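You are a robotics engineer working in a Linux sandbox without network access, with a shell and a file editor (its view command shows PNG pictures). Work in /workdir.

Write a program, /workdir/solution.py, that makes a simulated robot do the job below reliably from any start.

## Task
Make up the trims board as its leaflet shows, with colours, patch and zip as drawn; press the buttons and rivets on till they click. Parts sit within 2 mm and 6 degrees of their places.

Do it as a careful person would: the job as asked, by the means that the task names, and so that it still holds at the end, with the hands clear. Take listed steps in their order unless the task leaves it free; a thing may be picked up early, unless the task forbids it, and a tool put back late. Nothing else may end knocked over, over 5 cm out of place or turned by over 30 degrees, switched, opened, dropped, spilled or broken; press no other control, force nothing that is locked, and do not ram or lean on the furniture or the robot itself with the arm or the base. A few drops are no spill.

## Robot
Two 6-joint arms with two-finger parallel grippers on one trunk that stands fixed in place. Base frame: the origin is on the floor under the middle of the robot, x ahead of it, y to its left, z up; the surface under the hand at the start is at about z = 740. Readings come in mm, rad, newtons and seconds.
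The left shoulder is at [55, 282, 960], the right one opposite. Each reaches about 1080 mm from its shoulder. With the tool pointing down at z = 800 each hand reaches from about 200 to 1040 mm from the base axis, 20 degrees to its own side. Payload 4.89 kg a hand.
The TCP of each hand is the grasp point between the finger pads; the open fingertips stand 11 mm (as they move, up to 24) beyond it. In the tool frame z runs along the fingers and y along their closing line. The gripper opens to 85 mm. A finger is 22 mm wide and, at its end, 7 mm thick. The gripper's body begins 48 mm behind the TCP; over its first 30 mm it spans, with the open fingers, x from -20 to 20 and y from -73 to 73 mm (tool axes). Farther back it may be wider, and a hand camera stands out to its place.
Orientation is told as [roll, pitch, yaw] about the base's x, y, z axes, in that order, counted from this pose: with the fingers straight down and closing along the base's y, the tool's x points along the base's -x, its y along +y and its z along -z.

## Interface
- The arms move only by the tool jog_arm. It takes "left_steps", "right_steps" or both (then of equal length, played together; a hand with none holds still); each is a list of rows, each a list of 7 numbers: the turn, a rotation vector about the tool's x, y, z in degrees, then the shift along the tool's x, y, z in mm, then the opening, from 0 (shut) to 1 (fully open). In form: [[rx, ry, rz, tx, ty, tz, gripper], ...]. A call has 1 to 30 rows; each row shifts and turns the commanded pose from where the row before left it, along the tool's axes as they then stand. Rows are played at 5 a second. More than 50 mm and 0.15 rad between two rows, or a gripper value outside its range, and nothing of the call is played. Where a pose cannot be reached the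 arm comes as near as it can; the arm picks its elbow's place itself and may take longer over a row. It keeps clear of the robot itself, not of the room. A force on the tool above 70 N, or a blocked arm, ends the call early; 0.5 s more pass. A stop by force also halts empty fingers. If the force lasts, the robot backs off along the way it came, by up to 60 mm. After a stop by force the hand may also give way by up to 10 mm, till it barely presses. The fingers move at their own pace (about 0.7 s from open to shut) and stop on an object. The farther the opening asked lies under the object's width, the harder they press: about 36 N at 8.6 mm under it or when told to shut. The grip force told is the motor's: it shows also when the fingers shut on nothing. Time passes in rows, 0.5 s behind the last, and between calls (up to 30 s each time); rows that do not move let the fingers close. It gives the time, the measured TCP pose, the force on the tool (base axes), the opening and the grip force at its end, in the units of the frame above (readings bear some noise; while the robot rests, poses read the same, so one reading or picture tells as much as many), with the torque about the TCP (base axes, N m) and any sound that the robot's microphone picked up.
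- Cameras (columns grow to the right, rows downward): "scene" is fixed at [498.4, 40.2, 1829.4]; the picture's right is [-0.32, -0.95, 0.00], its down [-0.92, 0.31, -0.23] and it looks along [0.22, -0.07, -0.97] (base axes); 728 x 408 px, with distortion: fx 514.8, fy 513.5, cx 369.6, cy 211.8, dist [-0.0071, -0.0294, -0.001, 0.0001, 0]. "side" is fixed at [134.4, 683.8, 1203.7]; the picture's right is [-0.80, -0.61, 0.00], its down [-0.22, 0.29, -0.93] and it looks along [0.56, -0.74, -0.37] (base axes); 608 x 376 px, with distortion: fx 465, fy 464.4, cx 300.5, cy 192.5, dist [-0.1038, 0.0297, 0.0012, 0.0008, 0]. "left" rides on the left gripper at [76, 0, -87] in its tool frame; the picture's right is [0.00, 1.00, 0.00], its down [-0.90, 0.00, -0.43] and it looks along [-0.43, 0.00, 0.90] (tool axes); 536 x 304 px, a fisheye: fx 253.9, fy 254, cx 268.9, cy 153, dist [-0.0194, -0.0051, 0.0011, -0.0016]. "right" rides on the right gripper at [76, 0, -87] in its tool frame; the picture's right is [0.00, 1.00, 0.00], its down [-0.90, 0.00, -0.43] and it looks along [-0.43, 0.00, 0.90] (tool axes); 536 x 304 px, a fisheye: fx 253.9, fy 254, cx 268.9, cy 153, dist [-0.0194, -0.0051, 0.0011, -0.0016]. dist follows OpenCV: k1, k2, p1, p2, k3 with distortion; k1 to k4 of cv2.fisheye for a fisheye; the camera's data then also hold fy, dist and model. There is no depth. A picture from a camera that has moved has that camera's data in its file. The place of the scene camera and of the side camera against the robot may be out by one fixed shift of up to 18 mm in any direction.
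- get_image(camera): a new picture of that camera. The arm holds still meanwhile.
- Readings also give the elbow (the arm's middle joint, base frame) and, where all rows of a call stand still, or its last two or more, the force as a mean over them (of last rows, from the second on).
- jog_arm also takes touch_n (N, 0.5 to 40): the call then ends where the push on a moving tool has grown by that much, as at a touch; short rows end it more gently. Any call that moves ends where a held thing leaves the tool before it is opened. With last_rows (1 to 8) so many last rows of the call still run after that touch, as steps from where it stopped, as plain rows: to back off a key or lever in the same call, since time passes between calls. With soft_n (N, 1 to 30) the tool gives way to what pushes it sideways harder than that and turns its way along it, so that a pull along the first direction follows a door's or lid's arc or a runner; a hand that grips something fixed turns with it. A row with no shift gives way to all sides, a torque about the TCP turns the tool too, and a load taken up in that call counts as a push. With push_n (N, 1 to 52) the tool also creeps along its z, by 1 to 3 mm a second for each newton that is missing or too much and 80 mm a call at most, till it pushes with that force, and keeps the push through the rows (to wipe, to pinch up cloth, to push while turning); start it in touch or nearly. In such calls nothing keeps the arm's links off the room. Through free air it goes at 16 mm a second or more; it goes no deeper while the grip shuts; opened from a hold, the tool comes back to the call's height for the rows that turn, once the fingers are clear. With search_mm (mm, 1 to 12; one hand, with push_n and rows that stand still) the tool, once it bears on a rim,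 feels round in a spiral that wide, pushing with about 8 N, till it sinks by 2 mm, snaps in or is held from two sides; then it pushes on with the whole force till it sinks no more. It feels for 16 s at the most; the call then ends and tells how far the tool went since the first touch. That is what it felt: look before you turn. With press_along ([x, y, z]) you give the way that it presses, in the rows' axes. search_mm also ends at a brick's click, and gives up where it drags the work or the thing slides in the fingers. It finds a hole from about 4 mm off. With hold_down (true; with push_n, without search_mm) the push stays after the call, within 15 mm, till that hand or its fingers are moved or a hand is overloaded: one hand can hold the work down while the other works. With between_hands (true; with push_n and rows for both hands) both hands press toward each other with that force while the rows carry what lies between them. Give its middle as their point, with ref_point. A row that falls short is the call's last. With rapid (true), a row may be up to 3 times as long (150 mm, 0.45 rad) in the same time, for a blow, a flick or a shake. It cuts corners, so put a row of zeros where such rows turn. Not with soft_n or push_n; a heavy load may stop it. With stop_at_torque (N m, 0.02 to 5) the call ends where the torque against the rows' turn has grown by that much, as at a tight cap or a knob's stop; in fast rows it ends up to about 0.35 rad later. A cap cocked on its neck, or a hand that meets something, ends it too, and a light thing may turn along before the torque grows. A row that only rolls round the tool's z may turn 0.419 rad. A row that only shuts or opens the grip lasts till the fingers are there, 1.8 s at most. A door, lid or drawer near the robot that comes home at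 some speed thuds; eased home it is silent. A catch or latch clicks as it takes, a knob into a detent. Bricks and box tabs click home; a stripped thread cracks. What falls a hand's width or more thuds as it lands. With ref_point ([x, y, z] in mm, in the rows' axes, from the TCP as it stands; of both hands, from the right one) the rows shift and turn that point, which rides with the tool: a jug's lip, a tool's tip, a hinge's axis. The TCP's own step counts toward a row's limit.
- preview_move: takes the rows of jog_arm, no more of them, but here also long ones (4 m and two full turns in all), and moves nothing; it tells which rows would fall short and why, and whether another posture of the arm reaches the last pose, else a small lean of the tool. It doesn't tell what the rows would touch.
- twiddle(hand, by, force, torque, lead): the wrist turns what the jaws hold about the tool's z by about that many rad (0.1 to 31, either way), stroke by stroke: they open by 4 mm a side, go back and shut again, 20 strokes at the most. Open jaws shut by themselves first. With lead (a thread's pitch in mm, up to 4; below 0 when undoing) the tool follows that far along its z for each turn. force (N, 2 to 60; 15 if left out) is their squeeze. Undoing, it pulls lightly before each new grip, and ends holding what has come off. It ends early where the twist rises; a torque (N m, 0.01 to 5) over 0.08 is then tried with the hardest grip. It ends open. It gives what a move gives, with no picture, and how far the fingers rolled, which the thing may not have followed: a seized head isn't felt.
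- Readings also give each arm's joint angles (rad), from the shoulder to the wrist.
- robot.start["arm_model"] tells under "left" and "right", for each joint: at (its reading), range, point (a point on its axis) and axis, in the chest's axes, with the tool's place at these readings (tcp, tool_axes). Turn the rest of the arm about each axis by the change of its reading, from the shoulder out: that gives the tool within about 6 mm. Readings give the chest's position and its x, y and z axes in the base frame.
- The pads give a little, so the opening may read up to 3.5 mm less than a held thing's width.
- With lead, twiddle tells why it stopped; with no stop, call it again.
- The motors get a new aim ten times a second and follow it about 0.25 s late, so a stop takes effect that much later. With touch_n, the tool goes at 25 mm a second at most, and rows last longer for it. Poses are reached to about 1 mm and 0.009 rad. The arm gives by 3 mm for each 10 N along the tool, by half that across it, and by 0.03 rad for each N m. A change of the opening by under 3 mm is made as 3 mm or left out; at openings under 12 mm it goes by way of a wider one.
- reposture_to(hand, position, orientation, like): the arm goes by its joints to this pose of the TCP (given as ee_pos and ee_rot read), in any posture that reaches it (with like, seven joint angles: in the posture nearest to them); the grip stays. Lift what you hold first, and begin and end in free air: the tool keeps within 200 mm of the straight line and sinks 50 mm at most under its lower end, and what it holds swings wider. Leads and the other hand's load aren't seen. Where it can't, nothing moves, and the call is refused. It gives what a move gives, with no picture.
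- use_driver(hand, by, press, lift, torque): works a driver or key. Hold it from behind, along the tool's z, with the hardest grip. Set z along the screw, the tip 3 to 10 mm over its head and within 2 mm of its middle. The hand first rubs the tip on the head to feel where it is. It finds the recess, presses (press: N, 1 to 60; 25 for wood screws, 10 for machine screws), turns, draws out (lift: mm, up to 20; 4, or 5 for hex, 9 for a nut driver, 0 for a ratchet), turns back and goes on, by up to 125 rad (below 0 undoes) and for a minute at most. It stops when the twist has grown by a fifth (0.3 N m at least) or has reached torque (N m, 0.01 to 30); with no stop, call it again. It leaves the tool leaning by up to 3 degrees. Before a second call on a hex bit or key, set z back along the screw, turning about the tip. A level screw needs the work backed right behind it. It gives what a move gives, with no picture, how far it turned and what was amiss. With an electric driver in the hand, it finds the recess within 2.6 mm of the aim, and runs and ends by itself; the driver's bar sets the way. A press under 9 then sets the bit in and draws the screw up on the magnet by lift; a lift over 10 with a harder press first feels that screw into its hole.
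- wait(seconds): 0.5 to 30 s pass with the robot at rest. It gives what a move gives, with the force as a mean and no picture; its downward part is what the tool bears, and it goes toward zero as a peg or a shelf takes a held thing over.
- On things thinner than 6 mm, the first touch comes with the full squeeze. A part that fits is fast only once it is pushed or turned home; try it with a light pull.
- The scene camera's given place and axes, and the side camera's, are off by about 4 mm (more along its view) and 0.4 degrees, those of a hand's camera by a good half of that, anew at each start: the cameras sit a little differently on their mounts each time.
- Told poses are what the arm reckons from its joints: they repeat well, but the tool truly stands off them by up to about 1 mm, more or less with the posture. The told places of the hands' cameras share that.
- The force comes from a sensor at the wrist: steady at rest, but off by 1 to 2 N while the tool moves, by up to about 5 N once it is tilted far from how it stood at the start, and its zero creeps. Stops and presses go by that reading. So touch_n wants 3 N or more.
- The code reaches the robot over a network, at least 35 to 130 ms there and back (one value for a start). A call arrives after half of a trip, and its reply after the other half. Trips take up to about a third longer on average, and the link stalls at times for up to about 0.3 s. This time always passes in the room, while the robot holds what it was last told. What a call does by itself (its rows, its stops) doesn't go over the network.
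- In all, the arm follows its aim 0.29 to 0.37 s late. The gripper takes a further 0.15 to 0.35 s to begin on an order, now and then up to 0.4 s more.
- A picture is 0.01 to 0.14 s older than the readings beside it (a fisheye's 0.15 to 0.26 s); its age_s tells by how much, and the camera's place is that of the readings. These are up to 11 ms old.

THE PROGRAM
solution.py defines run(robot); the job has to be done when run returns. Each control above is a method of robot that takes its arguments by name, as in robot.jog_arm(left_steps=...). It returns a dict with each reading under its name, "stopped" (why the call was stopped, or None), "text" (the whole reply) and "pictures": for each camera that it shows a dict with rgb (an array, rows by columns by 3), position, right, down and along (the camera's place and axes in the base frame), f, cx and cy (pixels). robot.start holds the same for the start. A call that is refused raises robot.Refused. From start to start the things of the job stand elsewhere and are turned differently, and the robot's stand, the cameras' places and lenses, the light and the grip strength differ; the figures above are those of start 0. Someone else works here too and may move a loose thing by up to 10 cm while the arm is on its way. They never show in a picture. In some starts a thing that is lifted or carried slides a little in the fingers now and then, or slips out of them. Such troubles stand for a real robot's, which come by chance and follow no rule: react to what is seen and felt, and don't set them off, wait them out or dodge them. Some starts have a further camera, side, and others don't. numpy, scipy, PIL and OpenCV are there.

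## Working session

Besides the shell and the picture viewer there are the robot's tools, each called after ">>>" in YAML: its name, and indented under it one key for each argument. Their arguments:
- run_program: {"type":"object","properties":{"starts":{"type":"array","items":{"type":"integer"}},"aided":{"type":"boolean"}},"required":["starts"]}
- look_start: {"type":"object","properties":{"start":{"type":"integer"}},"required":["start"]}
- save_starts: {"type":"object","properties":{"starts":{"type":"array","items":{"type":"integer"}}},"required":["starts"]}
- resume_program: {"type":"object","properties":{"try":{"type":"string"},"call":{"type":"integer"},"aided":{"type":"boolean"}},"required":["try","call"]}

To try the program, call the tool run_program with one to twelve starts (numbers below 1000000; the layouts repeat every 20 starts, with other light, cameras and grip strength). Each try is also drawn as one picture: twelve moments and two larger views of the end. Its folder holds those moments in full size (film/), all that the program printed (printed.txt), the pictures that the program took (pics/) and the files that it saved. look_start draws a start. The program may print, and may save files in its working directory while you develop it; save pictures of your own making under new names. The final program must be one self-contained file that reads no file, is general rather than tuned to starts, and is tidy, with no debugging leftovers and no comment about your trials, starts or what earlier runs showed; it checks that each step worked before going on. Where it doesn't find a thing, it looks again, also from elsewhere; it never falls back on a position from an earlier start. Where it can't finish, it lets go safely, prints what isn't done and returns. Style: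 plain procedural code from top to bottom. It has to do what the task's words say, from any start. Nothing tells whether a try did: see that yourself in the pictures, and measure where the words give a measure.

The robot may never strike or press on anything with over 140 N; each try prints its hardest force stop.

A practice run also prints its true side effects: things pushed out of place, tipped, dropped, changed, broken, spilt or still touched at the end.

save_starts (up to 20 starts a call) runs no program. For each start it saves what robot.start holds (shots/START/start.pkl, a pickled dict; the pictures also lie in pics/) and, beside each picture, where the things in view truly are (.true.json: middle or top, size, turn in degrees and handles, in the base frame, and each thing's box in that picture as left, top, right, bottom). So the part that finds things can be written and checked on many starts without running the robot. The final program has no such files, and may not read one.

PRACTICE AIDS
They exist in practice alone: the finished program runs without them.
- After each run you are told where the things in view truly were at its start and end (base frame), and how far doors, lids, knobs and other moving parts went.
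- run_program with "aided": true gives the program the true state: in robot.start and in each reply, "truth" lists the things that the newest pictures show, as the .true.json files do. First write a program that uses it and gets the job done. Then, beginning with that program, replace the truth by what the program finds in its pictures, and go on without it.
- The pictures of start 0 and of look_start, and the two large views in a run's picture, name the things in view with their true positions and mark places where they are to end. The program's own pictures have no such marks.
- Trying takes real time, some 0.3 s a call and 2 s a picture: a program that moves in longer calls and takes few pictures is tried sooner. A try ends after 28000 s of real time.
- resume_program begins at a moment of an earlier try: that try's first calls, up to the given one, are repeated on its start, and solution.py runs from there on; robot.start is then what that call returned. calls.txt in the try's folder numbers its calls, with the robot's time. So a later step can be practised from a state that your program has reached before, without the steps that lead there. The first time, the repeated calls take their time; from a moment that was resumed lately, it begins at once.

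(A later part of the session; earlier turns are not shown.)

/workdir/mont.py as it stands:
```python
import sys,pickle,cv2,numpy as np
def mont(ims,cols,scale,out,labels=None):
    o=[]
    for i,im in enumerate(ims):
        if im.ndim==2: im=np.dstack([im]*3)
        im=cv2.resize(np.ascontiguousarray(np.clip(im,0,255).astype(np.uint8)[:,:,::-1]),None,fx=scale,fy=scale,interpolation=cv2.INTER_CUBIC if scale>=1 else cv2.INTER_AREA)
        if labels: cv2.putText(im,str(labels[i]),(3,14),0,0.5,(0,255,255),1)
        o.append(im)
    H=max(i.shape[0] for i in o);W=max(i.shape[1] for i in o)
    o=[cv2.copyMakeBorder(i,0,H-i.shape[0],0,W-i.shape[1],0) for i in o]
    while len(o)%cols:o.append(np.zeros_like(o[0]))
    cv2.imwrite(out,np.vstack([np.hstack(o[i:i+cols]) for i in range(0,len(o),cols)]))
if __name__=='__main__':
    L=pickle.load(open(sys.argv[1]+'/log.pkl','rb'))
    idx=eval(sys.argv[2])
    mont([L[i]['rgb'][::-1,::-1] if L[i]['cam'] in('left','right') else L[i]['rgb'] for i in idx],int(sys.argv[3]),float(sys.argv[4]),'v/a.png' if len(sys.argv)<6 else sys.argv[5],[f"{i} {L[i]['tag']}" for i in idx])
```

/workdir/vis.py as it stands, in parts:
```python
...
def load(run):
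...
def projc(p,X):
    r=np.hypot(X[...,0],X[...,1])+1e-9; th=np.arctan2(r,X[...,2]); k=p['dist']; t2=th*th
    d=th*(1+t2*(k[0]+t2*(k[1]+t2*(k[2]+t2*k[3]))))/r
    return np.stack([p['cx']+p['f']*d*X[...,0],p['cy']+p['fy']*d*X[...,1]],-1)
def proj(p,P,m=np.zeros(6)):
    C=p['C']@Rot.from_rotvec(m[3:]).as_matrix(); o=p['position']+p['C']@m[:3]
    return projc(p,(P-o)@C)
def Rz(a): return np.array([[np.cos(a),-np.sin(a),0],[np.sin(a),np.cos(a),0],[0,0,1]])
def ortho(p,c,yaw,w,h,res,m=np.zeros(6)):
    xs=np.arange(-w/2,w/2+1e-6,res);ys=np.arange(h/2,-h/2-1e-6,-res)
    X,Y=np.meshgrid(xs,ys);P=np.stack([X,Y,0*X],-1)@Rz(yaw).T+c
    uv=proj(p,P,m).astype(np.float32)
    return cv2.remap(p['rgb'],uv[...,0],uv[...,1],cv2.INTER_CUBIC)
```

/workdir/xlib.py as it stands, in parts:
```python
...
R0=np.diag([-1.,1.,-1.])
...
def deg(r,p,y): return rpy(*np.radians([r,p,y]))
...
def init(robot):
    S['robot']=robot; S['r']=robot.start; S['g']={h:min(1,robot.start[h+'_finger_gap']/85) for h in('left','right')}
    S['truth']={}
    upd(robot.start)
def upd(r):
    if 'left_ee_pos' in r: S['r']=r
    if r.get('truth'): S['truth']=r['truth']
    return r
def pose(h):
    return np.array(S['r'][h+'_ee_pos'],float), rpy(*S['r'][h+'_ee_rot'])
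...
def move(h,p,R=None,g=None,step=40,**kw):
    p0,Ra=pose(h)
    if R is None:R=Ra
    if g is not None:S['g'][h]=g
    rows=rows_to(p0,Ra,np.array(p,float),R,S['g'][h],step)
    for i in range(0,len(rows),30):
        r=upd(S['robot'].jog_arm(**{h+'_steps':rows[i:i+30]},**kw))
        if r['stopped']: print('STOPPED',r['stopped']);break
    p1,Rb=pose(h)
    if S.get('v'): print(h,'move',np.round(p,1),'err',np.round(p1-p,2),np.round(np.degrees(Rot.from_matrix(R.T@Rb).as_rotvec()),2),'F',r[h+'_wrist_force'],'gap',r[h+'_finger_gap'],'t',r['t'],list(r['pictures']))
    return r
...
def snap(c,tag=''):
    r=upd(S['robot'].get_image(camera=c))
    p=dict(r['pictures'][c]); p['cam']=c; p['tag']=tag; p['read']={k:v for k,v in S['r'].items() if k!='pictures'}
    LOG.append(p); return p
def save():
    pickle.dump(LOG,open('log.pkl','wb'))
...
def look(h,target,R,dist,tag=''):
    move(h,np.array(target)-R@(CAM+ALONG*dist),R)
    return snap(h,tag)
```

View /workdir/v/a.png

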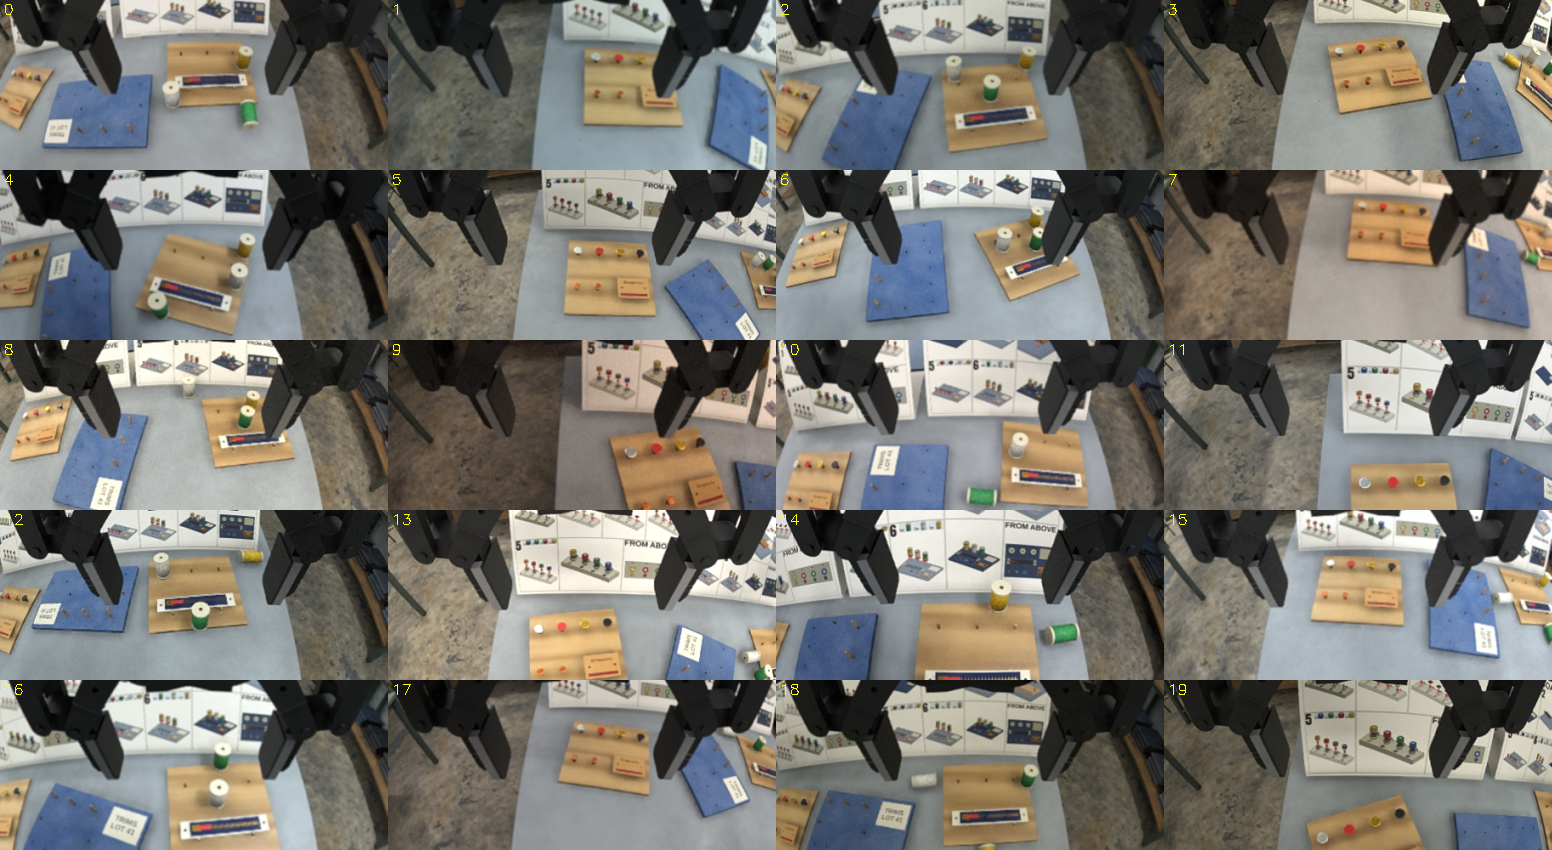

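```bash
cd /workdir; cat > ba.py <<'E'
from vis import *
from scipy.special import erf
TOLD={'left':np.array([75.7,-1.1,-85.4]),'right':np.array([74.6,0.25,-88.4])}
CT=np.array([[0,1,0],[-0.9028,0,-0.43],[-0.43,0,0.9028]]).T
def tip(g): return np.interp(g,[0,13,21,34,47,59,72,85],[23.6,24,24,22.8,21.2,19.1,15.7,10.6])
def fmask(p,gap=85):
    m=np.zeros(p['rgb'].shape[:2],np.uint8);t=tip(gap)
    for s in(-1,1):
        for pts in ([(x,gap/2,z) for x in(-11,11) for z in(t,t-40)]+[(x,gap/2+y,z) for x in(-11,11) for y,z in((7,t),(14,t-40))],
                    [(x,y,z) for x in(-20,20) for y,z in((gap/2+3,t-36),(gap/2+30,t-36),(gap/2+38,t-45),(75,-65),(75,-80),(5,-75),(5,-55))]):
            P=np.array(pts)*[1,s,1];P=(P[:,None,None]*np.linspace(0,1,5)[:,None]+P[None,:,None]*np.linspace(1,0,5)[:,None]).reshape(-1,3)
            cv2.fillConvexPoly(m,cv2.convexHull(projc(p,(P-TOLD[p['cam']])@CT).astype(np.int32)),1)
    v,u=np.indices(m.shape);m[np.hypot(u-p['cx'],v-p['cy'])>255]=1
    m[[0,-1]]=1
    return cv2.dilate(m,np.ones((13,13),np.uint8))==0
def samp(img,uv): return map_coordinates(img,[uv[...,1],uv[...,0]],order=3,mode='nearest',prefilter=False)
def free(p,uv):
    return p['free'][np.clip(np.round(uv[...,1]).astype(int),0,303),np.clip(np.round(uv[...,0]).astype(int),0,535)]
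def edge(p,F,pr,P,N,reach):
    uv=pr(P);T=np.cross(N,[0,0,1.]);t=pr(P+0.1*T)-uv;t/=np.linalg.norm(t,axis=1)[:,None];n=np.c_[t[:,1],-t[:,0]]
    n*=np.sign(((pr(P+0.1*N)-uv)*n).sum(1))[:,None]
    s=np.arange(-reach-1,reach+1.01,0.25);pro=samp(F,uv[:,None]+s[None,:,None]*n[:,None])
    g=pro[:,:-8]-pro[:,8:];s=s[4:-4];k=np.clip(g.argmax(1),1,len(s)-2);i=np.arange(len(k))
    a,b,c=g[i,k-1],g[i,k],g[i,k+1];off=s[k]+0.25*np.clip(0.5*(a-c)/(a-2*b+c-1e-9),-1,1)
    ok=free(p,uv)&(b>=a)&(b>=c)&(b>8)
    return uv+off[:,None]*n,n,ok
def pin(p,F,pr,b,hgt,rad,reach):
    a,c=pr(b),pr(b+[0,0,hgt]);mid=(a+c)/2
    if not(free(p,a) and free(p,c)):return None
    r=rad*254/np.linalg.norm(pr.cam-b)
    w=int(np.abs(a-c).max()/2+r+4);x0=np.round(mid).astype(int)
    if min(x0-w-reach)<0 or x0[0]+w+reach>535 or x0[1]+w+reach>303:return None
    v,u=np.mgrid[-w:w+1,-w:w+1];q=np.stack([u,v],-1)+x0-a;d=c-a
    dist=np.linalg.norm(q-np.clip(q@d/(d@d+1e-9),0,1)[...,None]*d,axis=-1)
    T=0.5*(erf((r-dist)/1.5)+erf((r+dist)/1.5))
    M=(dist<r+4).astype(float);T=(T-(T*M).sum()/M.sum())*M
    S=cv2.matchTemplate(-F[x0[1]-w-reach:x0[1]+w+reach+1,x0[0]-w-reach:x0[0]+w+reach+1].astype(np.float32),T.astype(np.float32),cv2.TM_CCORR)/(T*T).sum()
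    j,i=np.unravel_index(S.argmax(),S.shape)
    if min(i,j)==0 or max(i,j)==2*reach or S[j,i]<20:return None
    par=lambda a,b,c:0.5*(a-c)/(a-2*b+c)
    return mid+[i-reach+par(*S[j,i-1:i+2]),j-reach+par(*S[j-1:j+2,i])]
def rect(x0,x1,y0,y1,z,n):
    s=np.linspace(0.06,0.94,n);X=x0+(x1-x0)*s;Y=y0+(y1-y0)*s;o=np.ones(n)
    P=np.r_[np.c_[x0*o,Y],np.c_[x1*o,Y],np.c_[X,y0*o],np.c_[X,y1*o]]
    return np.c_[P,np.full(4*n,z)],np.repeat([[-1,0,0],[1,0,0],[0,-1,0],[0,1.,0]],n,0)
def mk(p,bp,m):
    def pr(P): return proj(p,P@Rz(bp[3]).T+bp[:3],m)
    pr.cam=(p['position']-bp[:3])@Rz(bp[3]);return pr
if __name__=='__main__':
    L=load('003_start0')[1:32]
    pins=np.array([[-100,58,29],[-40,58,29],[20,58,29],[-115,-2,9],[33,-2,9],[-108,-60,5],[-64,-60,5],[-20,-60,5],[24,-60,5],[64,-46,6],[118,-46,6.]]);rad=[2.5]*3+[2]*2+[1.1]*6
    lab=np.array([53.5,127.5,22,82,0.2]);bp=np.array([654,-29,752,np.radians(92)]);m=np.zeros(6);D=np.zeros((len(L),6))
    for p in L:
        p['free']=fmask(p);f=p['rgb'].astype(float);p['F']=f[...,2]-f[...,0];p['G']=f[...,0]*.5+f[...,1]*.5
    for it,reach in enumerate((7,3,2,2)):
        obs=[]
        for k,p in enumerate(L):
            pr=mk(p,bp,m+D[k]);P,N=rect(*lab,12);uv,n,ok=edge(p,p['G'],pr,P,N,reach)
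            pp=[pin(p,np.maximum(p['F'],-5),pr,b*[1,1,0],b[2],r,reach) for b,r in zip(pins,rad)];idx=[i for i in range(11) if pp[i] is not None]
            obs.append((uv,n,ok,idx,np.array([pp[i] for i in idx])))
        def un(x): return x[:33].reshape(11,3),x[33:38],x[38:42],x[42:48],(x[48:].reshape(-1,6) if len(x)>48 else D*0)
        def res(x,raw=False):
            pins,lab,b,m,D=un(x);o=[];P,_=rect(*lab,12);ro=[]
            for k,(p,(uv,n,ok,idx,pu)) in enumerate(zip(L,obs)):
                pr=mk(p,b,m+D[k]);a=((pr(P)-uv)*n).sum(1)[ok];c=(pr(pins[idx]*[1,1,.5])-pu);o+=[a/0.3,c.ravel()/0.25];ro.append((a,c))
            if raw:return ro
            o+=[(b[[0,1,3]]-[654,-29,np.radians(92)])*[10,10,1000],[(lab[4]-0.2)*30],(D/[.4,.4,.4,.002,.002,.002]).ravel()]
            return np.concatenate(o)
        x=np.r_[pins.ravel(),lab,bp,m,D.ravel() if it==3 else []]
        s=least_squares(res,x,loss='soft_l1',x_scale='jac',max_nfev=15);pins,lab,bp,m,D=un(s.x)
        ro=res(s.x,True)
        print(it,'lab rms',np.concatenate([a for a,c in ro]).std(),'pin med',np.median(np.abs(np.concatenate([c for a,c in ro]))),m[:3],np.degrees(m[3:]),bp,lab)
    print(pins)
    for k,p in enumerate(L): print(k,len(obs[k][3]),p['C']@D[k,:3],np.degrees(p['C']@D[k,3:]),p['C']@(D[k,:3]+np.cross(D[k,3:],[0,0,150])))
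    pickle.dump((pins,lab,bp,m,D),open('ba.pkl','wb'))
E
time python3 ba.py
```

```text
0 lab rms 0.8449501133873537 pin med 0.49449401649007285 [-0.324 -1.08   1.789] [ 0.121  0.288 -0.385] [653.883 -29.429 754.269   1.609] [ 53.049 125.863  22.288  81.088   1.098]
1 lab rms 0.7807762916598802 pin med 0.5401473154418426 [-1.229 -3.129  3.917] [-0.212  0.527 -0.448] [654.    -29.    752.914   1.612] [ 52.517 125.208  22.258  80.995   0.198]
2 lab rms 0.7006189657627003 pin med 0.46310316925703887 [ -1.237 -25.845  51.485] [-0.223  0.549 -0.479] [654.    -29.    700.302   1.613] [ 52.513 125.186  22.261  80.996   0.2  ]
3 lab rms 0.09899905252380822 pin med 0.10777173829781361 [ -0.776 -25.041  50.398] [-0.17   0.396 -0.305] [654.    -29.    701.562   1.61 ] [ 52.354 125.222  22.188  81.027   0.2  ]
[[ -98.348   57.802   27.46 ]
 [ -39.812   57.698   28.971]
 [  18.494   57.724   29.536]
 [-112.41    -1.749    8.881]
 [  32.471   -1.676    9.357]
 [-105.414  -58.096    5.317]
 [ -63.071  -57.986    5.056]
 [ -20.794  -57.971    5.01 ]
 [  21.462  -57.953    5.2  ]
 [  61.643  -44.893    6.301]
 [ 113.802  -44.943    5.75 ]]
0 9 [-0.363  0.029  0.066] [-0.01   0.011 -0.036] [-0.388 -0.036  0.055]
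1 7 [-0.032  0.069  0.032] [ 0.155 -0.062  0.028] [0.113 0.468 0.101]
2 6 [ 0.196 -0.739 -0.016] [-0.12  -0.024 -0.01 ] [ 0.252 -1.034  0.011]
3 9 [ 0.795 -0.17  -0.031] [-0.059 -0.073 -0.034] [ 0.967 -0.346  0.051]
4 6 [ 0.303  0.312 -0.033] [ 0.197 -0.038  0.086] [0.392 0.874 0.012]
5 3 [-0.027 -0.515  0.05 ] [-0.217 -0.01  -0.027] [-0.004 -1.058  0.062]
6 10 [-0.17   0.026 -0.144] [ 0.096  0.101 -0.188] [-0.198  0.216 -0.056]
7 6 [ 0.218  0.091 -0.089] [ 0.203 -0.122 -0.003] [0.509 0.573 0.156]
8 7 [-0.26  -0.508 -0.196] [-0.025  0.005 -0.023] [-0.246 -0.573 -0.225]
9 4 [ 0.18  -0.319 -0.408] [-0.092  0.024 -0.112] [ 0.247 -0.558 -0.515]
10 5 [-0.083  0.569  0.019] [ 0.147 -0.033  0.129] [-0.15   0.941  0.19 ]
11 5 [-0.005  0.553  0.715] [-0.136 -0.099 -0.017] [0.249 0.228 0.583]
12 6 [-0.517  0.175 -0.125] [-0.141  0.079 -0.352] [-0.566  0.216 -0.096]
13 5 [ 0.671  0.304 -0.104] [ 0.09  -0.033 -0.04 ] [ 0.765  0.558 -0.104]
14 8 [ 0.118 -0.18  -0.053] [-0.196 -0.049  0.088] [ 0.2   -0.736 -0.179]
15 8 [ 0.399 -0.27   0.152] [-0.178 -0.03   0.004] [ 0.468 -0.695  0.052]
16 6 [-0.249  0.375 -0.099] [0.185 0.037 0.108] [-0.38   0.699  0.013]
17 5 [ 0.098 -0.017  0.218] [-0.155 -0.062 -0.016] [ 0.251 -0.366  0.092]
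18 8 [-0.622  0.323  0.197] [-0.059 -0.031  0.131] [-0.601  0.325  0.207]
19 11 [0.037 0.096 0.265] [-0.08   0.006  0.111] [ 0.147 -0.071  0.353]
20 5 [-0.113 -0.11  -0.405] [ 0.01  -0.006  0.062] [-0.03  -0.075 -0.415]
21 6 [ 0.402 -0.805  0.104] [-0.098  0.006  0.024] [ 0.415 -1.033  0.212]
22 5 [ 0.082  0.218 -0.029] [ 0.098 -0.011 -0.033] [ 0.072  0.443 -0.135]
23 6 [-0.2    0.31   0.058] [ 0.081 -0.03  -0.007] [-0.137  0.501 -0.025]
24 4 [-0.303  0.353  0.444] [ 0.024  0.054 -0.076] [-0.515  0.395  0.407]
25 9 [-0.258  0.263  0.073] [-0.065  0.097 -0.021] [-0.499  0.13   0.202]
26 3 [-0.034  0.419  0.355] [0.181 0.017 0.052] [-0.053  0.79   0.302]
27 9 [ 0.142 -0.262 -0.2  ] [-0.021 -0.024  0.022] [ 0.209 -0.336 -0.218]
28 9 [ 0.001 -0.141  0.077] [-0.005  0.004  0.035] [ 0.004 -0.19   0.083]
29 3 [ 0.043 -0.303 -0.725] [-0.119 -0.245  0.049] [ 0.641 -0.635 -0.935]
30 7 [-0.175 -0.559  0.169] [-0.009 -0.028 -0.058] [-0.132 -0.52   0.143]
real	0m11.098s
user	0m14.228s
sys	0m0.268s
```

```bash
cd /workdir; python3 - <<'E'
s=open('xlib.py').read()
s=s.replace("    p0,Ra=pose(h)\n    if R is None:R=Ra\n","    p0,Ra=S.setdefault('cmd',{}).get(h) or pose(h)\n    if R is None:R=Ra\n    S['cmd'][h]=(np.array(p,float),R)\n")
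open('xlib.py','w').write(s)
E
cat > x1.py <<'E'
def run(robot):
    init(robot)
    h='right'
    T=np.array([660,-20,850.]); RT=deg(0,0,0)
    for d,y in (([0,0,60],0),([0,80,0],0),([0,-80,0],0),([80,0,0],0),([-80,0,0],0),([0,0,-30],0),([0,0,0],40),([0,0,0],-40),([0,5,0],0),([0,-5,0],0),([5,0,0],0),([-5,0,0],0),([0,80,0],0)):
        move(h,T+d,deg(0,0,y)); move(h,T,RT); snap(h,f'{d} {y} now'); upd(robot.wait(seconds=0.5)); snap(h,'   later')
    save()
E
cat xlib.py x1.py > solution.py
cat > ba2.py <<'E'
from ba import *
import sys
pins,lab,bp,m,D=pickle.load(open('ba.pkl','rb'));rad=[2.5]*3+[2]*2+[1.1]*6
dz=752-bp[2];bp[2]=752;m[:3]+=CT.T@[0,0,-dz]
def solve(p,gap=85):
    p['free']=fmask(p,gap);f=p['rgb'].astype(float);p['F']=f[...,2]-f[...,0];p['G']=f[...,0]*.5+f[...,1]*.5
    d=np.zeros(6)
    for reach in (5,2):
        pr=mk(p,bp,m+d);P,N=rect(*lab,12);uv,n,ok=edge(p,p['G'],pr,P,N,reach)
        pp=[pin(p,np.maximum(p['F'],-5),pr,b*[1,1,0],b[2],r,reach) for b,r in zip(pins,rad)];idx=[i for i in range(11) if pp[i] is not None];pu=np.array([pp[i] for i in idx])
        def res(d):
            pr=mk(p,bp,m+d);return np.r_[((pr(P)-uv)*n).sum(1)[ok]/.2,(pr(pins[idx]*[1,1,.5])-pu).ravel()/.15,d/[2,2,2,.01,.01,.01]]
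        d=least_squares(res,d,loss='soft_l1').x
    return d
if __name__=='__main__':
  print(m)
  for p in load(sys.argv[1]):
    d=solve(p);tp=CT.T@([0,0,20]-TOLD[p['cam']])
    print(f"{p['tag']:22s}",'told',p['t']-[660,-20,850],np.round(np.degrees(Rot.from_matrix(p['C']@CT.T@R0).as_rotvec()),2),'true-told',np.round(p['C']@(d[:3]+np.cross(d[3:],tp)),2),np.round(np.degrees(p['C']@d[3:]),2))
E
```

```text
(no output)
```

>>> run_program:
  starts: [0]

```text
start 0: the program ran to its end; ended at 46 s after 65 calls; force stops 0; side effects: none; picture: runs/005_start0/film.png
truly, at the start (base frame, mm): trims board middle [654.0, -29.0, 761.0], turned 92.0 degrees; sample spool middle [778.0, -370.0, 775.0], turned 149.0 degrees; sample spool middle [671.0, -209.0, 775.0], turned 98.0 degrees; sample spool middle [639.0, -368.0, 755.0], turned 90.0 degrees; waist patch middle [676.0, 242.0, 758.0], turned -106.0 degrees; zip card middle [723.0, -291.0, 761.0], turned -86.0 degrees; tack button middle [774.0, 240.0, 761.0], turned -106.0 degrees; tack button middle [801.0, 337.0, 761.0], turned -106.0 degrees; tack button middle [761.0, 192.0, 761.0], turned -106.0 degrees; tack button middle [788.0, 288.0, 761.0], turned -106.0 degrees; patch rivet middle [710.0, 362.0, 759.0], turned -106.0 degrees; patch rivet middle [698.0, 319.0, 759.0], turned -106.0 degrees; button board middle [728.0, 279.0, 749.0], turned -106.0 degrees; spool board middle [768.0, -288.0, 750.0], turned -86.0 degrees
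truly, at the end (base frame, mm): trims board middle [654.0, -29.0, 761.0], turned 92.0 degrees; sample spool middle [778.0, -370.0, 775.0], turned 149.0 degrees; sample spool middle [671.0, -209.0, 775.0], turned 98.0 degrees; sample spool middle [639.0, -368.0, 755.0], turned 90.0 degrees; waist patch middle [676.0, 242.0, 758.0], turned -106.0 degrees; zip card middle [723.0, -291.0, 761.0], turned -86.0 degrees; tack button middle [774.0, 240.0, 761.0], turned -106.0 degrees; tack button middle [801.0, 337.0, 761.0], turned -106.0 degrees; tack button middle [761.0, 192.0, 761.0], turned -106.0 degrees; tack button middle [788.0, 288.0, 761.0], turned -106.0 degrees; patch rivet middle [710.0, 362.0, 759.0], turned -106.0 degrees; patch rivet middle [698.0, 319.0, 759.0], turned -106.0 degrees; spool board middle [768.0, -288.0, 750.0], turned -86.0 degrees; button board middle [728.0, 279.0, 749.0], turned -106.0 degrees; tension bar leaflet middle [1004.0, 195.0, 873.0], turned -90.0 degrees; trims board leaflet middle [1005.0, -255.0, 873.0], turned -88.0 degrees
```

```bash
cd /workdir; python3 ba2.py 005_start0
```

```text
[-0.776 -3.353  4.863 -0.003  0.007 -0.005]
[0, 0, 60] 0 now       told [ 0.3 -0.4  0.2] [-0.02  0.03 -0.03] true-told [0.04 0.04 0.37] [ 0.03 -0.19 -0.02]
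   later               told [ 0.4 -0.4  0. ] [-0.01 -0.01 -0.04] true-told [-0.07 -0.02  0.04] [ 0.1  -0.27 -0.01]
[0, 80, 0] 0 now       told [ 0.7 -0.8 -0.3] [ 0.15 -0.05 -0.04] true-told [-0.39  1.66 -0.33] [ 0.19 -0.28  0.04]
   later               told [-0.1 -0.3 -0.3] [ 0.01 -0.02 -0.04] true-told [-0.28  0.14  0.16] [ 0.04 -0.27  0.01]
[0, -80, 0] 0 now      told [ 0.2 -0.1 -0.6] [-0.13  0.01 -0.04] true-told [ 0.04 -1.55  0.24] [-0.12 -0.23 -0.03]
   later               told [ 0.1  0.1 -0.4] [ 0.01 -0.01 -0.05] true-told [-0.22 -0.07  0.03] [ 0.05 -0.26  0.  ]
[80, 0, 0] 0 now       told [ 0.2 -0.7 -0.3] [ 0.03 -0.16 -0.04] true-told [ 0.37  0.   -0.5 ] [ 0.04 -0.33  0.01]
   later               told [ 0.4 -0.5 -0.3] [ 0.02  0.   -0.05] true-told [-0.09  0.02 -0.14] [ 0.07 -0.3   0.01]
[-80, 0, 0] 0 now      told [ 0.7  0.  -0.6] [-0.01  0.14 -0.04] true-told [-0.94 -0.14  0.32] [-0.03 -0.1  -0.  ]
   later               told [ 0.  -0.2 -0.4] [-0.02 -0.01 -0.04] true-told [0.1  0.26 0.14] [ 0.07 -0.27  0.02]
[0, 0, -30] 0 now      told [-0.1 -0.4 -0.9] [-0.01 -0.03 -0.04] true-told [ 0.22  0.23 -0.49] [ 0.1  -0.24  0.02]
   later               told [-0.1 -0.4 -0.3] [-0.02 -0.01 -0.05] true-told [0.11 0.21 0.15] [ 0.05 -0.24  0.01]
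[0, 0, 0] 40 now       told [ 0.  -0.4 -0.4] [-0.01 -0.01 -0.05] true-told [0.1  0.22 0.17] [ 0.07 -0.28  0.12]
   later               told [ 0.  -0.4 -0.4] [-0.01 -0.01  0.03] true-told [0.07 0.22 0.16] [ 0.06 -0.23  0.01]
[0, 0, 0] -40 now      told [ 0.  -0.5 -0.4] [ 0.01 -0.01 -0.05] true-told [-0.02  0.23  0.16] [ 0.08 -0.29 -0.11]
   later               told [ 0.  -0.4 -0.5] [ 0.   -0.01 -0.15] true-told [0.03 0.19 0.2 ] [ 0.08 -0.27  0.  ]
[0, 5, 0] 0 now        told [ 0.1 -0.3 -0.4] [ 0.02 -0.03 -0.15] true-told [-0.11  0.18  0.08] [ 0.09 -0.2   0.01]
   later               told [ 0.  -0.1 -0.6] [-0.   -0.01 -0.15] true-told [0.1  0.24 0.27] [ 0.04 -0.25 -0.  ]
[0, -5, 0] 0 now       told [ 0.4 -0.2 -0.5] [-0.03  0.   -0.16] true-told [ 0.05 -0.08  0.11] [ 0.1  -0.23 -0.01]
   later               told [ 0.4 -0.2 -0.3] [ 0.   -0.01 -0.15] true-told [0.11 0.21 0.12] [ 0.09 -0.23  0.  ]
[5, 0, 0] 0 now        told [ 0.5  0.  -0.6] [-0.   -0.02 -0.15] true-told [0.1  0.19 0.12] [ 0.07 -0.24 -0.01]
   later               told [ 0.5 -0.1 -0.6] [ 0.   -0.01 -0.15] true-told [0.13 0.16 0.15] [ 0.08 -0.23 -0.01]
[-5, 0, 0] 0 now       told [ 0.3 -0.4 -0.8] [-0.    0.02 -0.15] true-told [0.08 0.06 0.  ] [ 0.1  -0.21 -0.  ]
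   later               told [ 0.3 -0.4 -0.5] [ 0.   -0.01 -0.15] true-told [0.17 0.19 0.08] [ 0.06 -0.2  -0.01]
[0, 80, 0] 0 now       told [ 0.3 -0.6 -0.1] [ 0.06 -0.03 -0.17] true-told [0.11 0.22 0.29] [ 0.17 -0.35  0.04]
   later               told [ 0.3 -0.3 -0.3] [-0.   -0.01 -0.14] true-told [0.01 0.22 0.18] [ 0.08 -0.27 -0.01]
```

```bash
cd /workdir; python3 - <<'E'
s=open('xlib.py').read()
s=s.replace("S['g'][h],step)\n","S['g'][h],step)+[[0,0,0,0,0,0,S['g'][h]]]*3\n")
open('xlib.py','w').write(s)
E
cat > x1.py <<'E'
def run(robot):
    init(robot)
    B=np.array([654,-29,752.]); a=1.61; M=np.array([[np.cos(a),-np.sin(a),0],[np.sin(a),np.cos(a),0],[0,0,1]])
    def probe(h,tag,p,z):
        move(h,[p[0],p[1],860],deg(0,0,0),g=0); move(h,[p[0],p[1],z+24+5]); z0=pose(h)[0][2]
        upd(robot.jog_arm(**{h+'_steps':[[0,0,0,0,0,.5,0]]*24},touch_n=3)); st=S['r']['stopped']; upd(robot.wait(seconds=.5))
        q,R=pose(h); print(h,tag,round(q[2]-23.6,2),S['r'][h+'_wrist_force'],bool(st)); S['cmd'][h]=(np.array([p[0],p[1],q[2]-z0+z+29]),deg(0,0,0)); move(h,[p[0],p[1],860])
    h='right'
    look(h,B,deg(0,0,0),300)
    for yaw in (0,80,160,-80,-160):
        if yaw==-80: look(h,B,deg(0,0,20),200,'board')
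        look(h,B,deg(0,0,yaw),230,'board')
        for q in ((-80,-40),(10,-40),(90,-30),(-60,40),(60,40)):
            look(h,B+M@[*q,0],deg(0,0,yaw),175 if q[1]>0 else 165,'board')
    look(h,B,deg(0,0,-80),300,'board')
    for r,p in ((0,25),(0,-20),(25,0),(-25,0)): look(h,B,deg(r,p,0),230,'board')
    look(h,[723,-291,760],deg(0,0,0),300)
    for yaw in (0,90,170,0,-90):
        look(h,[723,-291,760],deg(0,0,yaw),190,'zip')
        look(h,[778,-370,803],deg(0,0,yaw),150,'spool')
        move(h,[639,-368,840],deg(0,0,yaw)); snap(h,'lying')
    move(h,[600,-200,900],deg(0,0,0))
    probe(h,'table',[540,-29],740)
    for tag,q,z in (('board',(-40,-25),754),('label',(90,50),754),('tack',(-63,-58),760),('rivtack',(61.6,-45),761),('zippin',(32.5,-2),764),('peg',(-40,58),782)):
        probe(h,tag,B+M@[*q,0]+[0,3,0],z)
    probe(h,'spoolboard',[790,-280],748)
    move('right',[500,-300,950],deg(0,0,0),g=1)
    h='left'
    look('left',[728,279,760],deg(0,0,0),240)
    for yaw in (0,90,170,0,-90):
        look('left',[676,242,760],deg(0,0,yaw),140,'patch')
        look('left',[780,260,760],deg(0,0,yaw),135,'buttons')
        look('left',[700,340,760],deg(0,0,yaw),135,'rivets')
    look('left',[700,340,760],deg(0,0,0),200,'rivets')
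    for yaw in (0,80,160,20,-80,-160):
        look(h,B,deg(0,0,yaw),230,'board')
        look(h,B+M@[20,-20,0],deg(0,0,yaw),170,'board')
    look(h,B,deg(0,0,-80),300,'board')
    probe(h,'board',B+M@[-40,-25,0],754)
    probe(h,'table',[540,-29],740)
    save()
E
cat xlib.py x1.py > solution.py
```

```text
(no output)
```

>>> run_program:
  starts: [0]

```text
start 0: the program ran to its end; ended at 331 s after 218 calls; force stops 1, the hardest at 107 N; side effects: none; picture: runs/006_start0/film.png
truly, at the start (base frame, mm): trims board middle [654.0, -29.0, 761.0], turned 92.0 degrees; sample spool middle [778.0, -370.0, 775.0], turned 149.0 degrees; sample spool middle [671.0, -209.0, 775.0], turned 98.0 degrees; sample spool middle [639.0, -368.0, 755.0], turned 90.0 degrees; waist patch middle [676.0, 242.0, 758.0], turned -106.0 degrees; zip card middle [723.0, -291.0, 761.0], turned -86.0 degrees; tack button middle [774.0, 240.0, 761.0], turned -106.0 degrees; tack button middle [801.0, 337.0, 761.0], turned -106.0 degrees; tack button middle [761.0, 192.0, 761.0], turned -106.0 degrees; tack button middle [788.0, 288.0, 761.0], turned -106.0 degrees; patch rivet middle [710.0, 362.0, 759.0], turned -106.0 degrees; patch rivet middle [698.0, 319.0, 759.0], turned -106.0 degrees; button board middle [728.0, 279.0, 749.0], turned -106.0 degrees; spool board middle [768.0, -288.0, 750.0], turned -86.0 degrees
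truly, at the end (base frame, mm): trims board middle [654.0, -29.0, 761.0], turned 92.0 degrees; sample spool middle [778.0, -370.0, 775.0], turned 149.0 degrees; sample spool middle [671.0, -209.0, 775.0], turned 98.0 degrees; sample spool middle [639.0, -368.0, 755.0], turned 90.0 degrees; waist patch middle [676.0, 242.0, 758.0], turned -106.0 degrees; zip card middle [723.0, -291.0, 761.0], turned -86.0 degrees; tack button middle [774.0, 240.0, 761.0], turned -106.0 degrees; tack button middle [801.0, 337.0, 761.0], turned -106.0 degrees; tack button middle [761.0, 192.0, 761.0], turned -106.0 degrees; tack button middle [788.0, 288.0, 761.0], turned -106.0 degrees; patch rivet middle [710.0, 362.0, 759.0], turned -106.0 degrees; patch rivet middle [698.0, 319.0, 759.0], turned -106.0 degrees; spool board middle [768.0, -288.0, 750.0], turned -86.0 degrees; button board middle [728.0, 279.0, 749.0], turned -106.0 degrees
STOPPED stopped in row 4 (right hand): the force on the tool passed its limit at 107 N (the readings are from after the stop); the commanded pose is now the measured one
right table 753.9 [-0.5, 0.3, -0.4] True
right board 755.4 [-0.1, 0.0, 0.1] False
right label 754.6 [0.0, 0.2, -0.3] False
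right tack 759.9 [-0.4, 0.2, -0.2] False
right rivtack 759.9 [0.1, -0.1, -0.1] False
right zippin 762.4 [-0.1, 0.2, 0.4] False
right peg 781.3 [0.4, 0.4, 0.2] False
right spoolboard 752.1 [-0.4, -0.3, 0.2] True
left board 753.8 [0.1, -0.5, 0.5] True
left table 739.9 [0.3, -0.1, 0.4] True
```

```bash
cd /workdir; grep -n -i -B1 -A1 "stop" runs/006_start0/calls.txt | cut -c1-160 | head -12; python3 -c "
from vis import *
L=load('006_start0')
for i,p in enumerate(L[30:54]): print(i+30,p['tag'],p['t'],p['read']['t'],p['read']['stopped'])
"
```

```text
30 board [ 642.4 -157.6  816.3] 72.4 None
31 board [619.9 -39.4 816.8] 74.3 None
32 board [655.  -41.6 930.2] 77.9 None
33 board [700.7 -86.7 864.8] 81.7 None
34 board [ 609.  -100.3  851.5] 84.4 None
35 board [ 655.5 -145.1  854.8] 86.8 None
36 board [641.3 -43.4 856.2] 89.6 None
37  [ 724.8 -348.8  935.1] 92.7 None
38 zip [ 771.1 -340.6  835.9] 94.7 None
39 spool [ 854.2 -408.7  842. ] 96.7 None
40 lying [ 705.2 -428.1  830.4] 98.8 None
41 zip [ 778.9 -345.8  835. ] 102.8 None
42 spool [ 841.9 -399.1  841.1] 104.8 None
43 lying [ 705.1 -428.3  829.3] 106.9 None
44 zip [ 776.3 -346.7  834.6] 109.9 None
45 spool [ 785.2 -361.8  835.6] 110.9 None
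46 lying [ 658.  -357.7  824.8] 113.2 None
47 zip [ 736.6 -284.   829. ] 119.2 None
48 spool [ 808.  -364.1  835.4] 121.3 None
49 lying [ 657.8 -360.   824.4] 123.4 None
50 zip [ 742.4 -278.3  827.9] 127.4 None
51 spool [ 796.7 -375.4  834.6] 129.4 None
52 lying [ 657.4 -360.2  823.5] 131.5 None
53  [700.4 279.1 889.4] 232.6 None
```

```bash
cd /workdir; python3 -c "
from vis import *
L=load('006_start0')
for i,p in enumerate(L):
    t=[l for l in p['read']['text'].split('\n') if not re.match('(t:|left|right|chest)',l)]
    if t or p['read']['stopped']: print(i,p['tag'],p['t'],p['q'],p['read']['stopped'],t)
print([k for k in L[25]['read']])
"
```

```text
53  [700.4 279.1 889.4] [0.01, 0.503, 0.0, 1.606, 2.108, 1.569, 0.01] None ['stops so far: 1, the hardest at 107 N']
54 patch [691.5 242.5 799.3] [0.068, 0.63, 0.0, 1.674, 2.304, 1.569, 0.068] None ['stops so far: 1, the hardest at 107 N']
55 buttons [797.9 260.3 794.8] [0.035, 0.827, 0.0, 1.312, 2.14, 1.569, 0.035] None ['stops so far: 1, the hardest at 107 N']
56 rivets [717.5 340.1 795. ] [-0.084, 0.649, 0.0, 1.653, 2.302, 1.569, -0.082] None ['stops so far: 1, the hardest at 107 N']
57 patch [675.7 258.1 798.7] [0.047, 0.599, 0.0, 1.733, 2.33, 1.576, 1.614] None ['stops so far: 1, the hardest at 107 N']
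58 buttons [779.9 277.9 794.5] [0.012, 0.784, 0.0, 1.398, 2.182, 1.573, 1.58] None ['stops so far: 1, the hardest at 107 N']
59 rivets [699.7 358.4 794. ] [-0.113, 0.616, 0.0, 1.719, 2.335, 1.573, 1.456] None ['stops so far: 1, the hardest at 107 N']
60 patch [660.1 245.4 798.7] [0.068, 0.576, 0.0, 1.775, 2.353, 1.571, 3.03] None ['stops so far: 1, the hardest at 107 N']
61 buttons [762.6 263.4 794.3] [0.033, 0.756, 0.0, 1.45, 2.208, 1.573, 2.995] None ['stops so far: 1, the hardest at 107 N']
62 rivets [682.4 343.1 793.8] [-0.093, 0.588, 0.0, 1.77, 2.36, 1.571, 2.869] None ['stops so far: 1, the hardest at 107 N']
63 patch [691.7 241.9 798.8] [0.07, 0.632, 0.0, 1.674, 2.309, 1.573, 0.073] None ['stops so far: 1, the hardest at 107 N']
64 buttons [797.8 260.1 794. ] [0.037, 0.827, 0.0, 1.316, 2.147, 1.573, 0.038] None ['stops so far: 1, the hardest at 107 N']
65 rivets [717.7 340.1 794.9] [-0.082, 0.649, 0.0, 1.653, 2.304, 1.573, -0.08] None ['stops so far: 1, the hardest at 107 N']
66 patch [676.  225.8 797.5] [0.096, 0.614, 0.0, 1.707, 2.323, 1.571, -1.473] None ['stops so far: 1, the hardest at 107 N']
67 buttons [780.2 242.3 793. ] [0.059, 0.801, 0.0, 1.368, 2.169, 1.571, -1.508] None ['stops so far: 1, the hardest at 107 N']
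68 rivets [699.5 322.1 793.7] [-0.058, 0.623, 0.0, 1.705, 2.33, 1.571, -1.625] None ['stops so far: 1, the hardest at 107 N']
69 rivets [689.7 339.9 852.1] [-0.087, 0.51, 0.0, 1.71, 2.225, 1.569, -0.084] None ['stops so far: 1, the hardest at 107 N']
70 board [630.6 -29.  870.7] [0.482, 0.672, 0.0, 1.377, 2.053, 1.571, 0.483] None ['stops so far: 1, the hardest at 107 N']
71 board [675.9  -7.6 816.9] [0.428, 0.787, 0.0, 1.325, 2.115, 1.571, 0.429] None ['stops so far: 1, the hardest at 107 N']
72 board [649.7 -51.7 871. ] [0.497, 0.737, 0.0, 1.258, 1.998, 1.573, 1.888] None ['stops so far: 1, the hardest at 107 N']
73 board [673.5  -4.8 816.4] [0.426, 0.78, 0.0, 1.339, 2.121, 1.573, 1.817] None ['stops so far: 1, the hardest at 107 N']
74 board [675.8 -32.4 863.1] [0.456, 0.766, 0.0, 1.229, 1.995, 1.566, 3.06] None ['stops so far: 1, the hardest at 107 N']
75 board [675.6  -2.2 809. ] [0.419, 0.791, 0.0, 1.34, 2.131, 1.566, 3.021] None ['stops so far: 1, the hardest at 107 N']
76 board [633.4 -23.8 864.7] [0.471, 0.677, 0.0, 1.386, 2.065, 1.566, 0.628] None ['stops so far: 1, the hardest at 107 N']
77 board [681.7  -2.8 809.8] [0.417, 0.799, 0.0, 1.321, 2.124, 1.566, 0.574] None ['stops so far: 1, the hardest at 107 N']
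78 board [656.8   2.6 865.1] [0.424, 0.682, 0.0, 1.375, 2.061, 1.566, -1.166] None ['stops so far: 1, the hardest at 107 N']
79 board [678.9  -6.3 810.2] [0.422, 0.798, 0.0, 1.323, 2.124, 1.566, -1.166] None ['stops so far: 1, the hardest at 107 N']
80 board [678.2 -16.5 864.7] [0.436, 0.745, 0.0, 1.262, 2.011, 1.567, -2.548] None ['stops so far: 1, the hardest at 107 N']
81 board [675.8  -3.5 809.9] [0.421, 0.791, 0.0, 1.339, 2.131, 1.567, -2.562] None ['stops so far: 1, the hardest at 107 N']
82 board [656.1  33.7 927.8] [0.384, 0.579, 0.0, 1.374, 1.957, 1.566, -1.203] None ['stops so far: 1, the hardest at 107 N']
['stopped', 'text', 't', 'left_ee_pos', 'left_ee_rot', 'left_wrist_force', 'left_mean force', 'left_moment', 'left_finger_gap', 'left_grip_force', 'left_joint angles', 'left_elbow', 'right_ee_pos', 'right_ee_rot', 'right_wrist_force', 'right_mean force', 'right_moment', 'right_finger_gap', 'right_grip_force', 'right_joint angles', 'right_elbow', "right joints allow a turn about the tool's z of", 'chest position', 'chest axes']
```

```bash
cd /workdir; cat > ba3.py <<'E'
from ba import *
L=[p for p in load('006_start0') if p['tag']=='board']
pins,lab,bp,m,D=pickle.load(open('ba.pkl','rb'));rad=[2.5]*3+[2]*2+[1.1]*6
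dz=754-bp[2];bp[2]=754;m[:3]+=CT.T@[0,0,-dz];m=np.array([m,m*0]);D=np.zeros((len(L),6));H=[int(p['cam']=='left') for p in L]
for p in L:
    p['free']=fmask(p);f=p['rgb'].astype(float);p['F']=f[...,2]-f[...,0];p['G']=f[...,0]*.5+f[...,1]*.5
for it,reach in enumerate((7,3,2,2)):
    obs=[]
    for k,p in enumerate(L):
        pr=mk(p,bp,m[H[k]]+D[k]);P,N=rect(*lab,12);uv,n,ok=edge(p,p['G'],pr,P,N,reach)
        pp=[pin(p,np.maximum(p['F'],-5),pr,b*[1,1,0],b[2],r,reach) for b,r in zip(pins,rad)];idx=[i for i in range(11) if pp[i] is not None]
        obs.append((uv,n,ok,idx,np.array([pp[i] for i in idx]).reshape(-1,2)))
    def un(x): return x[:33].reshape(11,3),x[33:38],x[38:42],x[42:54].reshape(2,6),(x[54:].reshape(-1,6) if len(x)>54 else D*0)
    def res(x,raw=False):
        pins,lab,b,m,D=un(x);o=[];P,_=rect(*lab,12);ro=[]
        for k,(p,(uv,n,ok,idx,pu)) in enumerate(zip(L,obs)):
            pr=mk(p,b,m[H[k]]+D[k]);a=((pr(P)-uv)*n).sum(1)[ok];c=(pr(pins[idx]*[1,1,.5])-pu);o+=[a/0.3,c.ravel()/0.25];ro.append((a,c))
        if raw:return ro
        o+=[(b[:3]-[654,-29,754])*10,[(pins[5:9,1]@[-3,-1,1,3]+pins[:3,1]@[-3,0,3]+pins[3:5,1]@[-3,3])*10,(lab[4]-0.2)*3],(D/[.2,.2,.2,.001,.001,.001]).ravel()]
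        return np.concatenate(o)
    x=np.r_[pins.ravel(),lab,bp,m.ravel(),D.ravel() if it==3 else []]
    s=least_squares(res,x,loss='soft_l1',x_scale='jac',max_nfev=15);pins,lab,bp,m,D=un(s.x)
    ro=res(s.x,True)
    print(it,'lab rms',np.concatenate([a for a,c in ro]).std(),'pin med',np.median(np.abs(np.concatenate([c for a,c in ro]))),m[:,:3].ravel(),np.degrees(m[:,3:]).ravel(),bp,lab)
    if it==2: print(pins.T);pickle.dump((pins,lab,bp,m,D),open('ba3.pkl','wb'))
print(pins.T)
for k,p in enumerate(L): 
    if k%2==0: print(k,p['cam'],p['q'][6],len(obs[k][3]),p['C']@(D[k,:3]+np.cross(D[k,3:],[0,0,150])))
pickle.dump((pins,lab,bp,m,D),open('ba3d.pkl','wb'))
E
time python3 ba3.py
```

```text
0 lab rms 0.25465840042642013 pin med 0.1721067816275479 [-0.792 -2.625  4.685  3.288 -2.325 -0.282] [-0.232  0.375 -0.306 -0.16   0.322 -0.216] [654.009 -29.002 754.034   1.61 ] [ 51.867 124.281  21.871  80.394  -0.183]
1 lab rms 0.21667936551654973 pin med 0.15988950441465022 [-0.783 -2.66   4.69   3.27  -2.323 -0.27 ] [-0.242  0.371 -0.311 -0.162  0.332 -0.221] [654.    -29.    753.978   1.61 ] [ 51.867 124.277  21.848  80.366  -0.131]
2 lab rms 0.21663391591170336 pin med 0.16362965728364998 [-0.782 -2.653  4.688  3.292 -2.318 -0.278] [-0.241  0.371 -0.309 -0.161  0.327 -0.221] [654.    -29.    753.978   1.61 ] [ 51.867 124.278  21.849  80.367  -0.129]
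[[ -97.685  -39.797   18.199 -111.914   32.039 -104.998  -62.916  -20.94    21.087   61.069  113.055]
 [  57.175   57.154   57.142   -1.881   -1.849  -57.869  -57.929  -57.874  -57.879  -44.908  -44.963]
 [  27.769   28.242   28.147    8.081    8.232    4.55     4.349    4.068    4.231    5.589    4.851]]
3 lab rms 0.11099780619701757 pin med 0.10976140368781273 [-0.741 -2.317  4.328  3.593 -1.893 -0.44 ] [-0.199  0.353 -0.296 -0.101  0.249 -0.229] [654.    -29.    754.006   1.609] [ 51.846 124.258  21.812  80.296   0.266]
[[ -97.669  -39.772   18.207 -111.833   32.026 -104.911  -62.865  -20.907   21.085   61.049  113.025]
 [  57.105   57.057   57.057   -1.914   -1.885  -57.83   -57.898  -57.841  -57.822  -44.861  -44.955]
 [  28.525   29.116   28.937    9.088    9.126    5.566    5.335    5.073    5.245    6.506    5.561]]
0 right 0.407 9 [ 0.174 -0.1   -0.288]
2 right 0.384 7 [ 0.008 -0.143 -0.002]
4 right 0.326 7 [ 0.141 -0.033 -0.04 ]
6 right -1.031 10 [0.122 0.067 0.126]
8 right -1.004 8 [ 0.209 -0.003  0.063]
10 right -1.068 7 [0.006 0.035 0.045]
12 right -2.424 11 [-0.139 -0.242  0.058]
14 right -2.4 8 [-0.072  0.011 -0.148]
16 right -2.464 9 [ 0.136 -0.164 -0.001]
18 right 0.049 9 [-0.008  0.017  0.195]
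20 right 1.656 6 [-0.083 -0.084 -0.004]
22 right 1.88 5 [-0.028  0.062 -0.027]
24 right 1.89 4 [-0.017  0.203  0.205]
26 right 2.936 7 [-0.141  0.059  0.01 ]
28 right 3.063 7 [ 0.22  -0.518 -0.006]
30 right 3.042 7 [ 0.047 -0.035 -0.054]
32 right 0.115 9 [ 0.1   -0.113 -0.08 ]
34 right -0.087 9 [-0.     0.195  0.186]
36 left 0.483 9 [0.119 0.219 0.077]
38 left 1.888 9 [-0.134  0.225  0.275]
40 left 3.06 10 [-0.148  0.085 -0.025]
42 left 0.628 8 [-0.139  0.075 -0.048]
44 left -1.166 11 [-0.035  0.25   0.161]
46 left -2.548 8 [-0.189 -0.089  0.045]
48 left -1.203 11 [ 0.048  0.139 -0.072]
real	0m26.693s
user	0m30.785s
sys	0m0.352s
```

```bash
cd /workdir; cat > t.py <<'E'
from ba import *
L=load('006_start0');pins,lab,bp,m,D=pickle.load(open('ba3.pkl','rb'))
def avg(tag,c,yaw,w,h,res,sel=None):
    acc=0;W=0
    for p in L:
        if p['tag']!=tag: continue
        mm=m[int(p['cam']=='left')];q=dict(p);q['rgb']=fmask(p).astype(np.float32)
        wt=np.clip(ortho(q,np.array(c),np.radians(yaw),w,h,res,mm),0,1)[...,None]
        acc=acc+wt*ortho(p,np.array(c),np.radians(yaw),w,h,res,mm);W=W+wt
    im=acc/(W+1e-6);k=int(round(10/res));y0=im.shape[0]//2%k;x0=im.shape[1]//2%k
    im[y0::k,::4]=255;im[::4,x0::k]=255
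    return im
a=avg('zip',[723,-291,760],-86,180,50,0.125)
b=[avg('patch',[676,242,760],-106,90,60,.125),avg('buttons',[788,288,766],-106,30,60,.125),avg('rivets',[698,319,763],-106,20,60,.125),avg('spool',[778,-370,803],0,40,60,.125)]
mont([a,np.hstack(b)],1,1,'v/a.png')
E
python3 t.py
```

```text
(no output)
```

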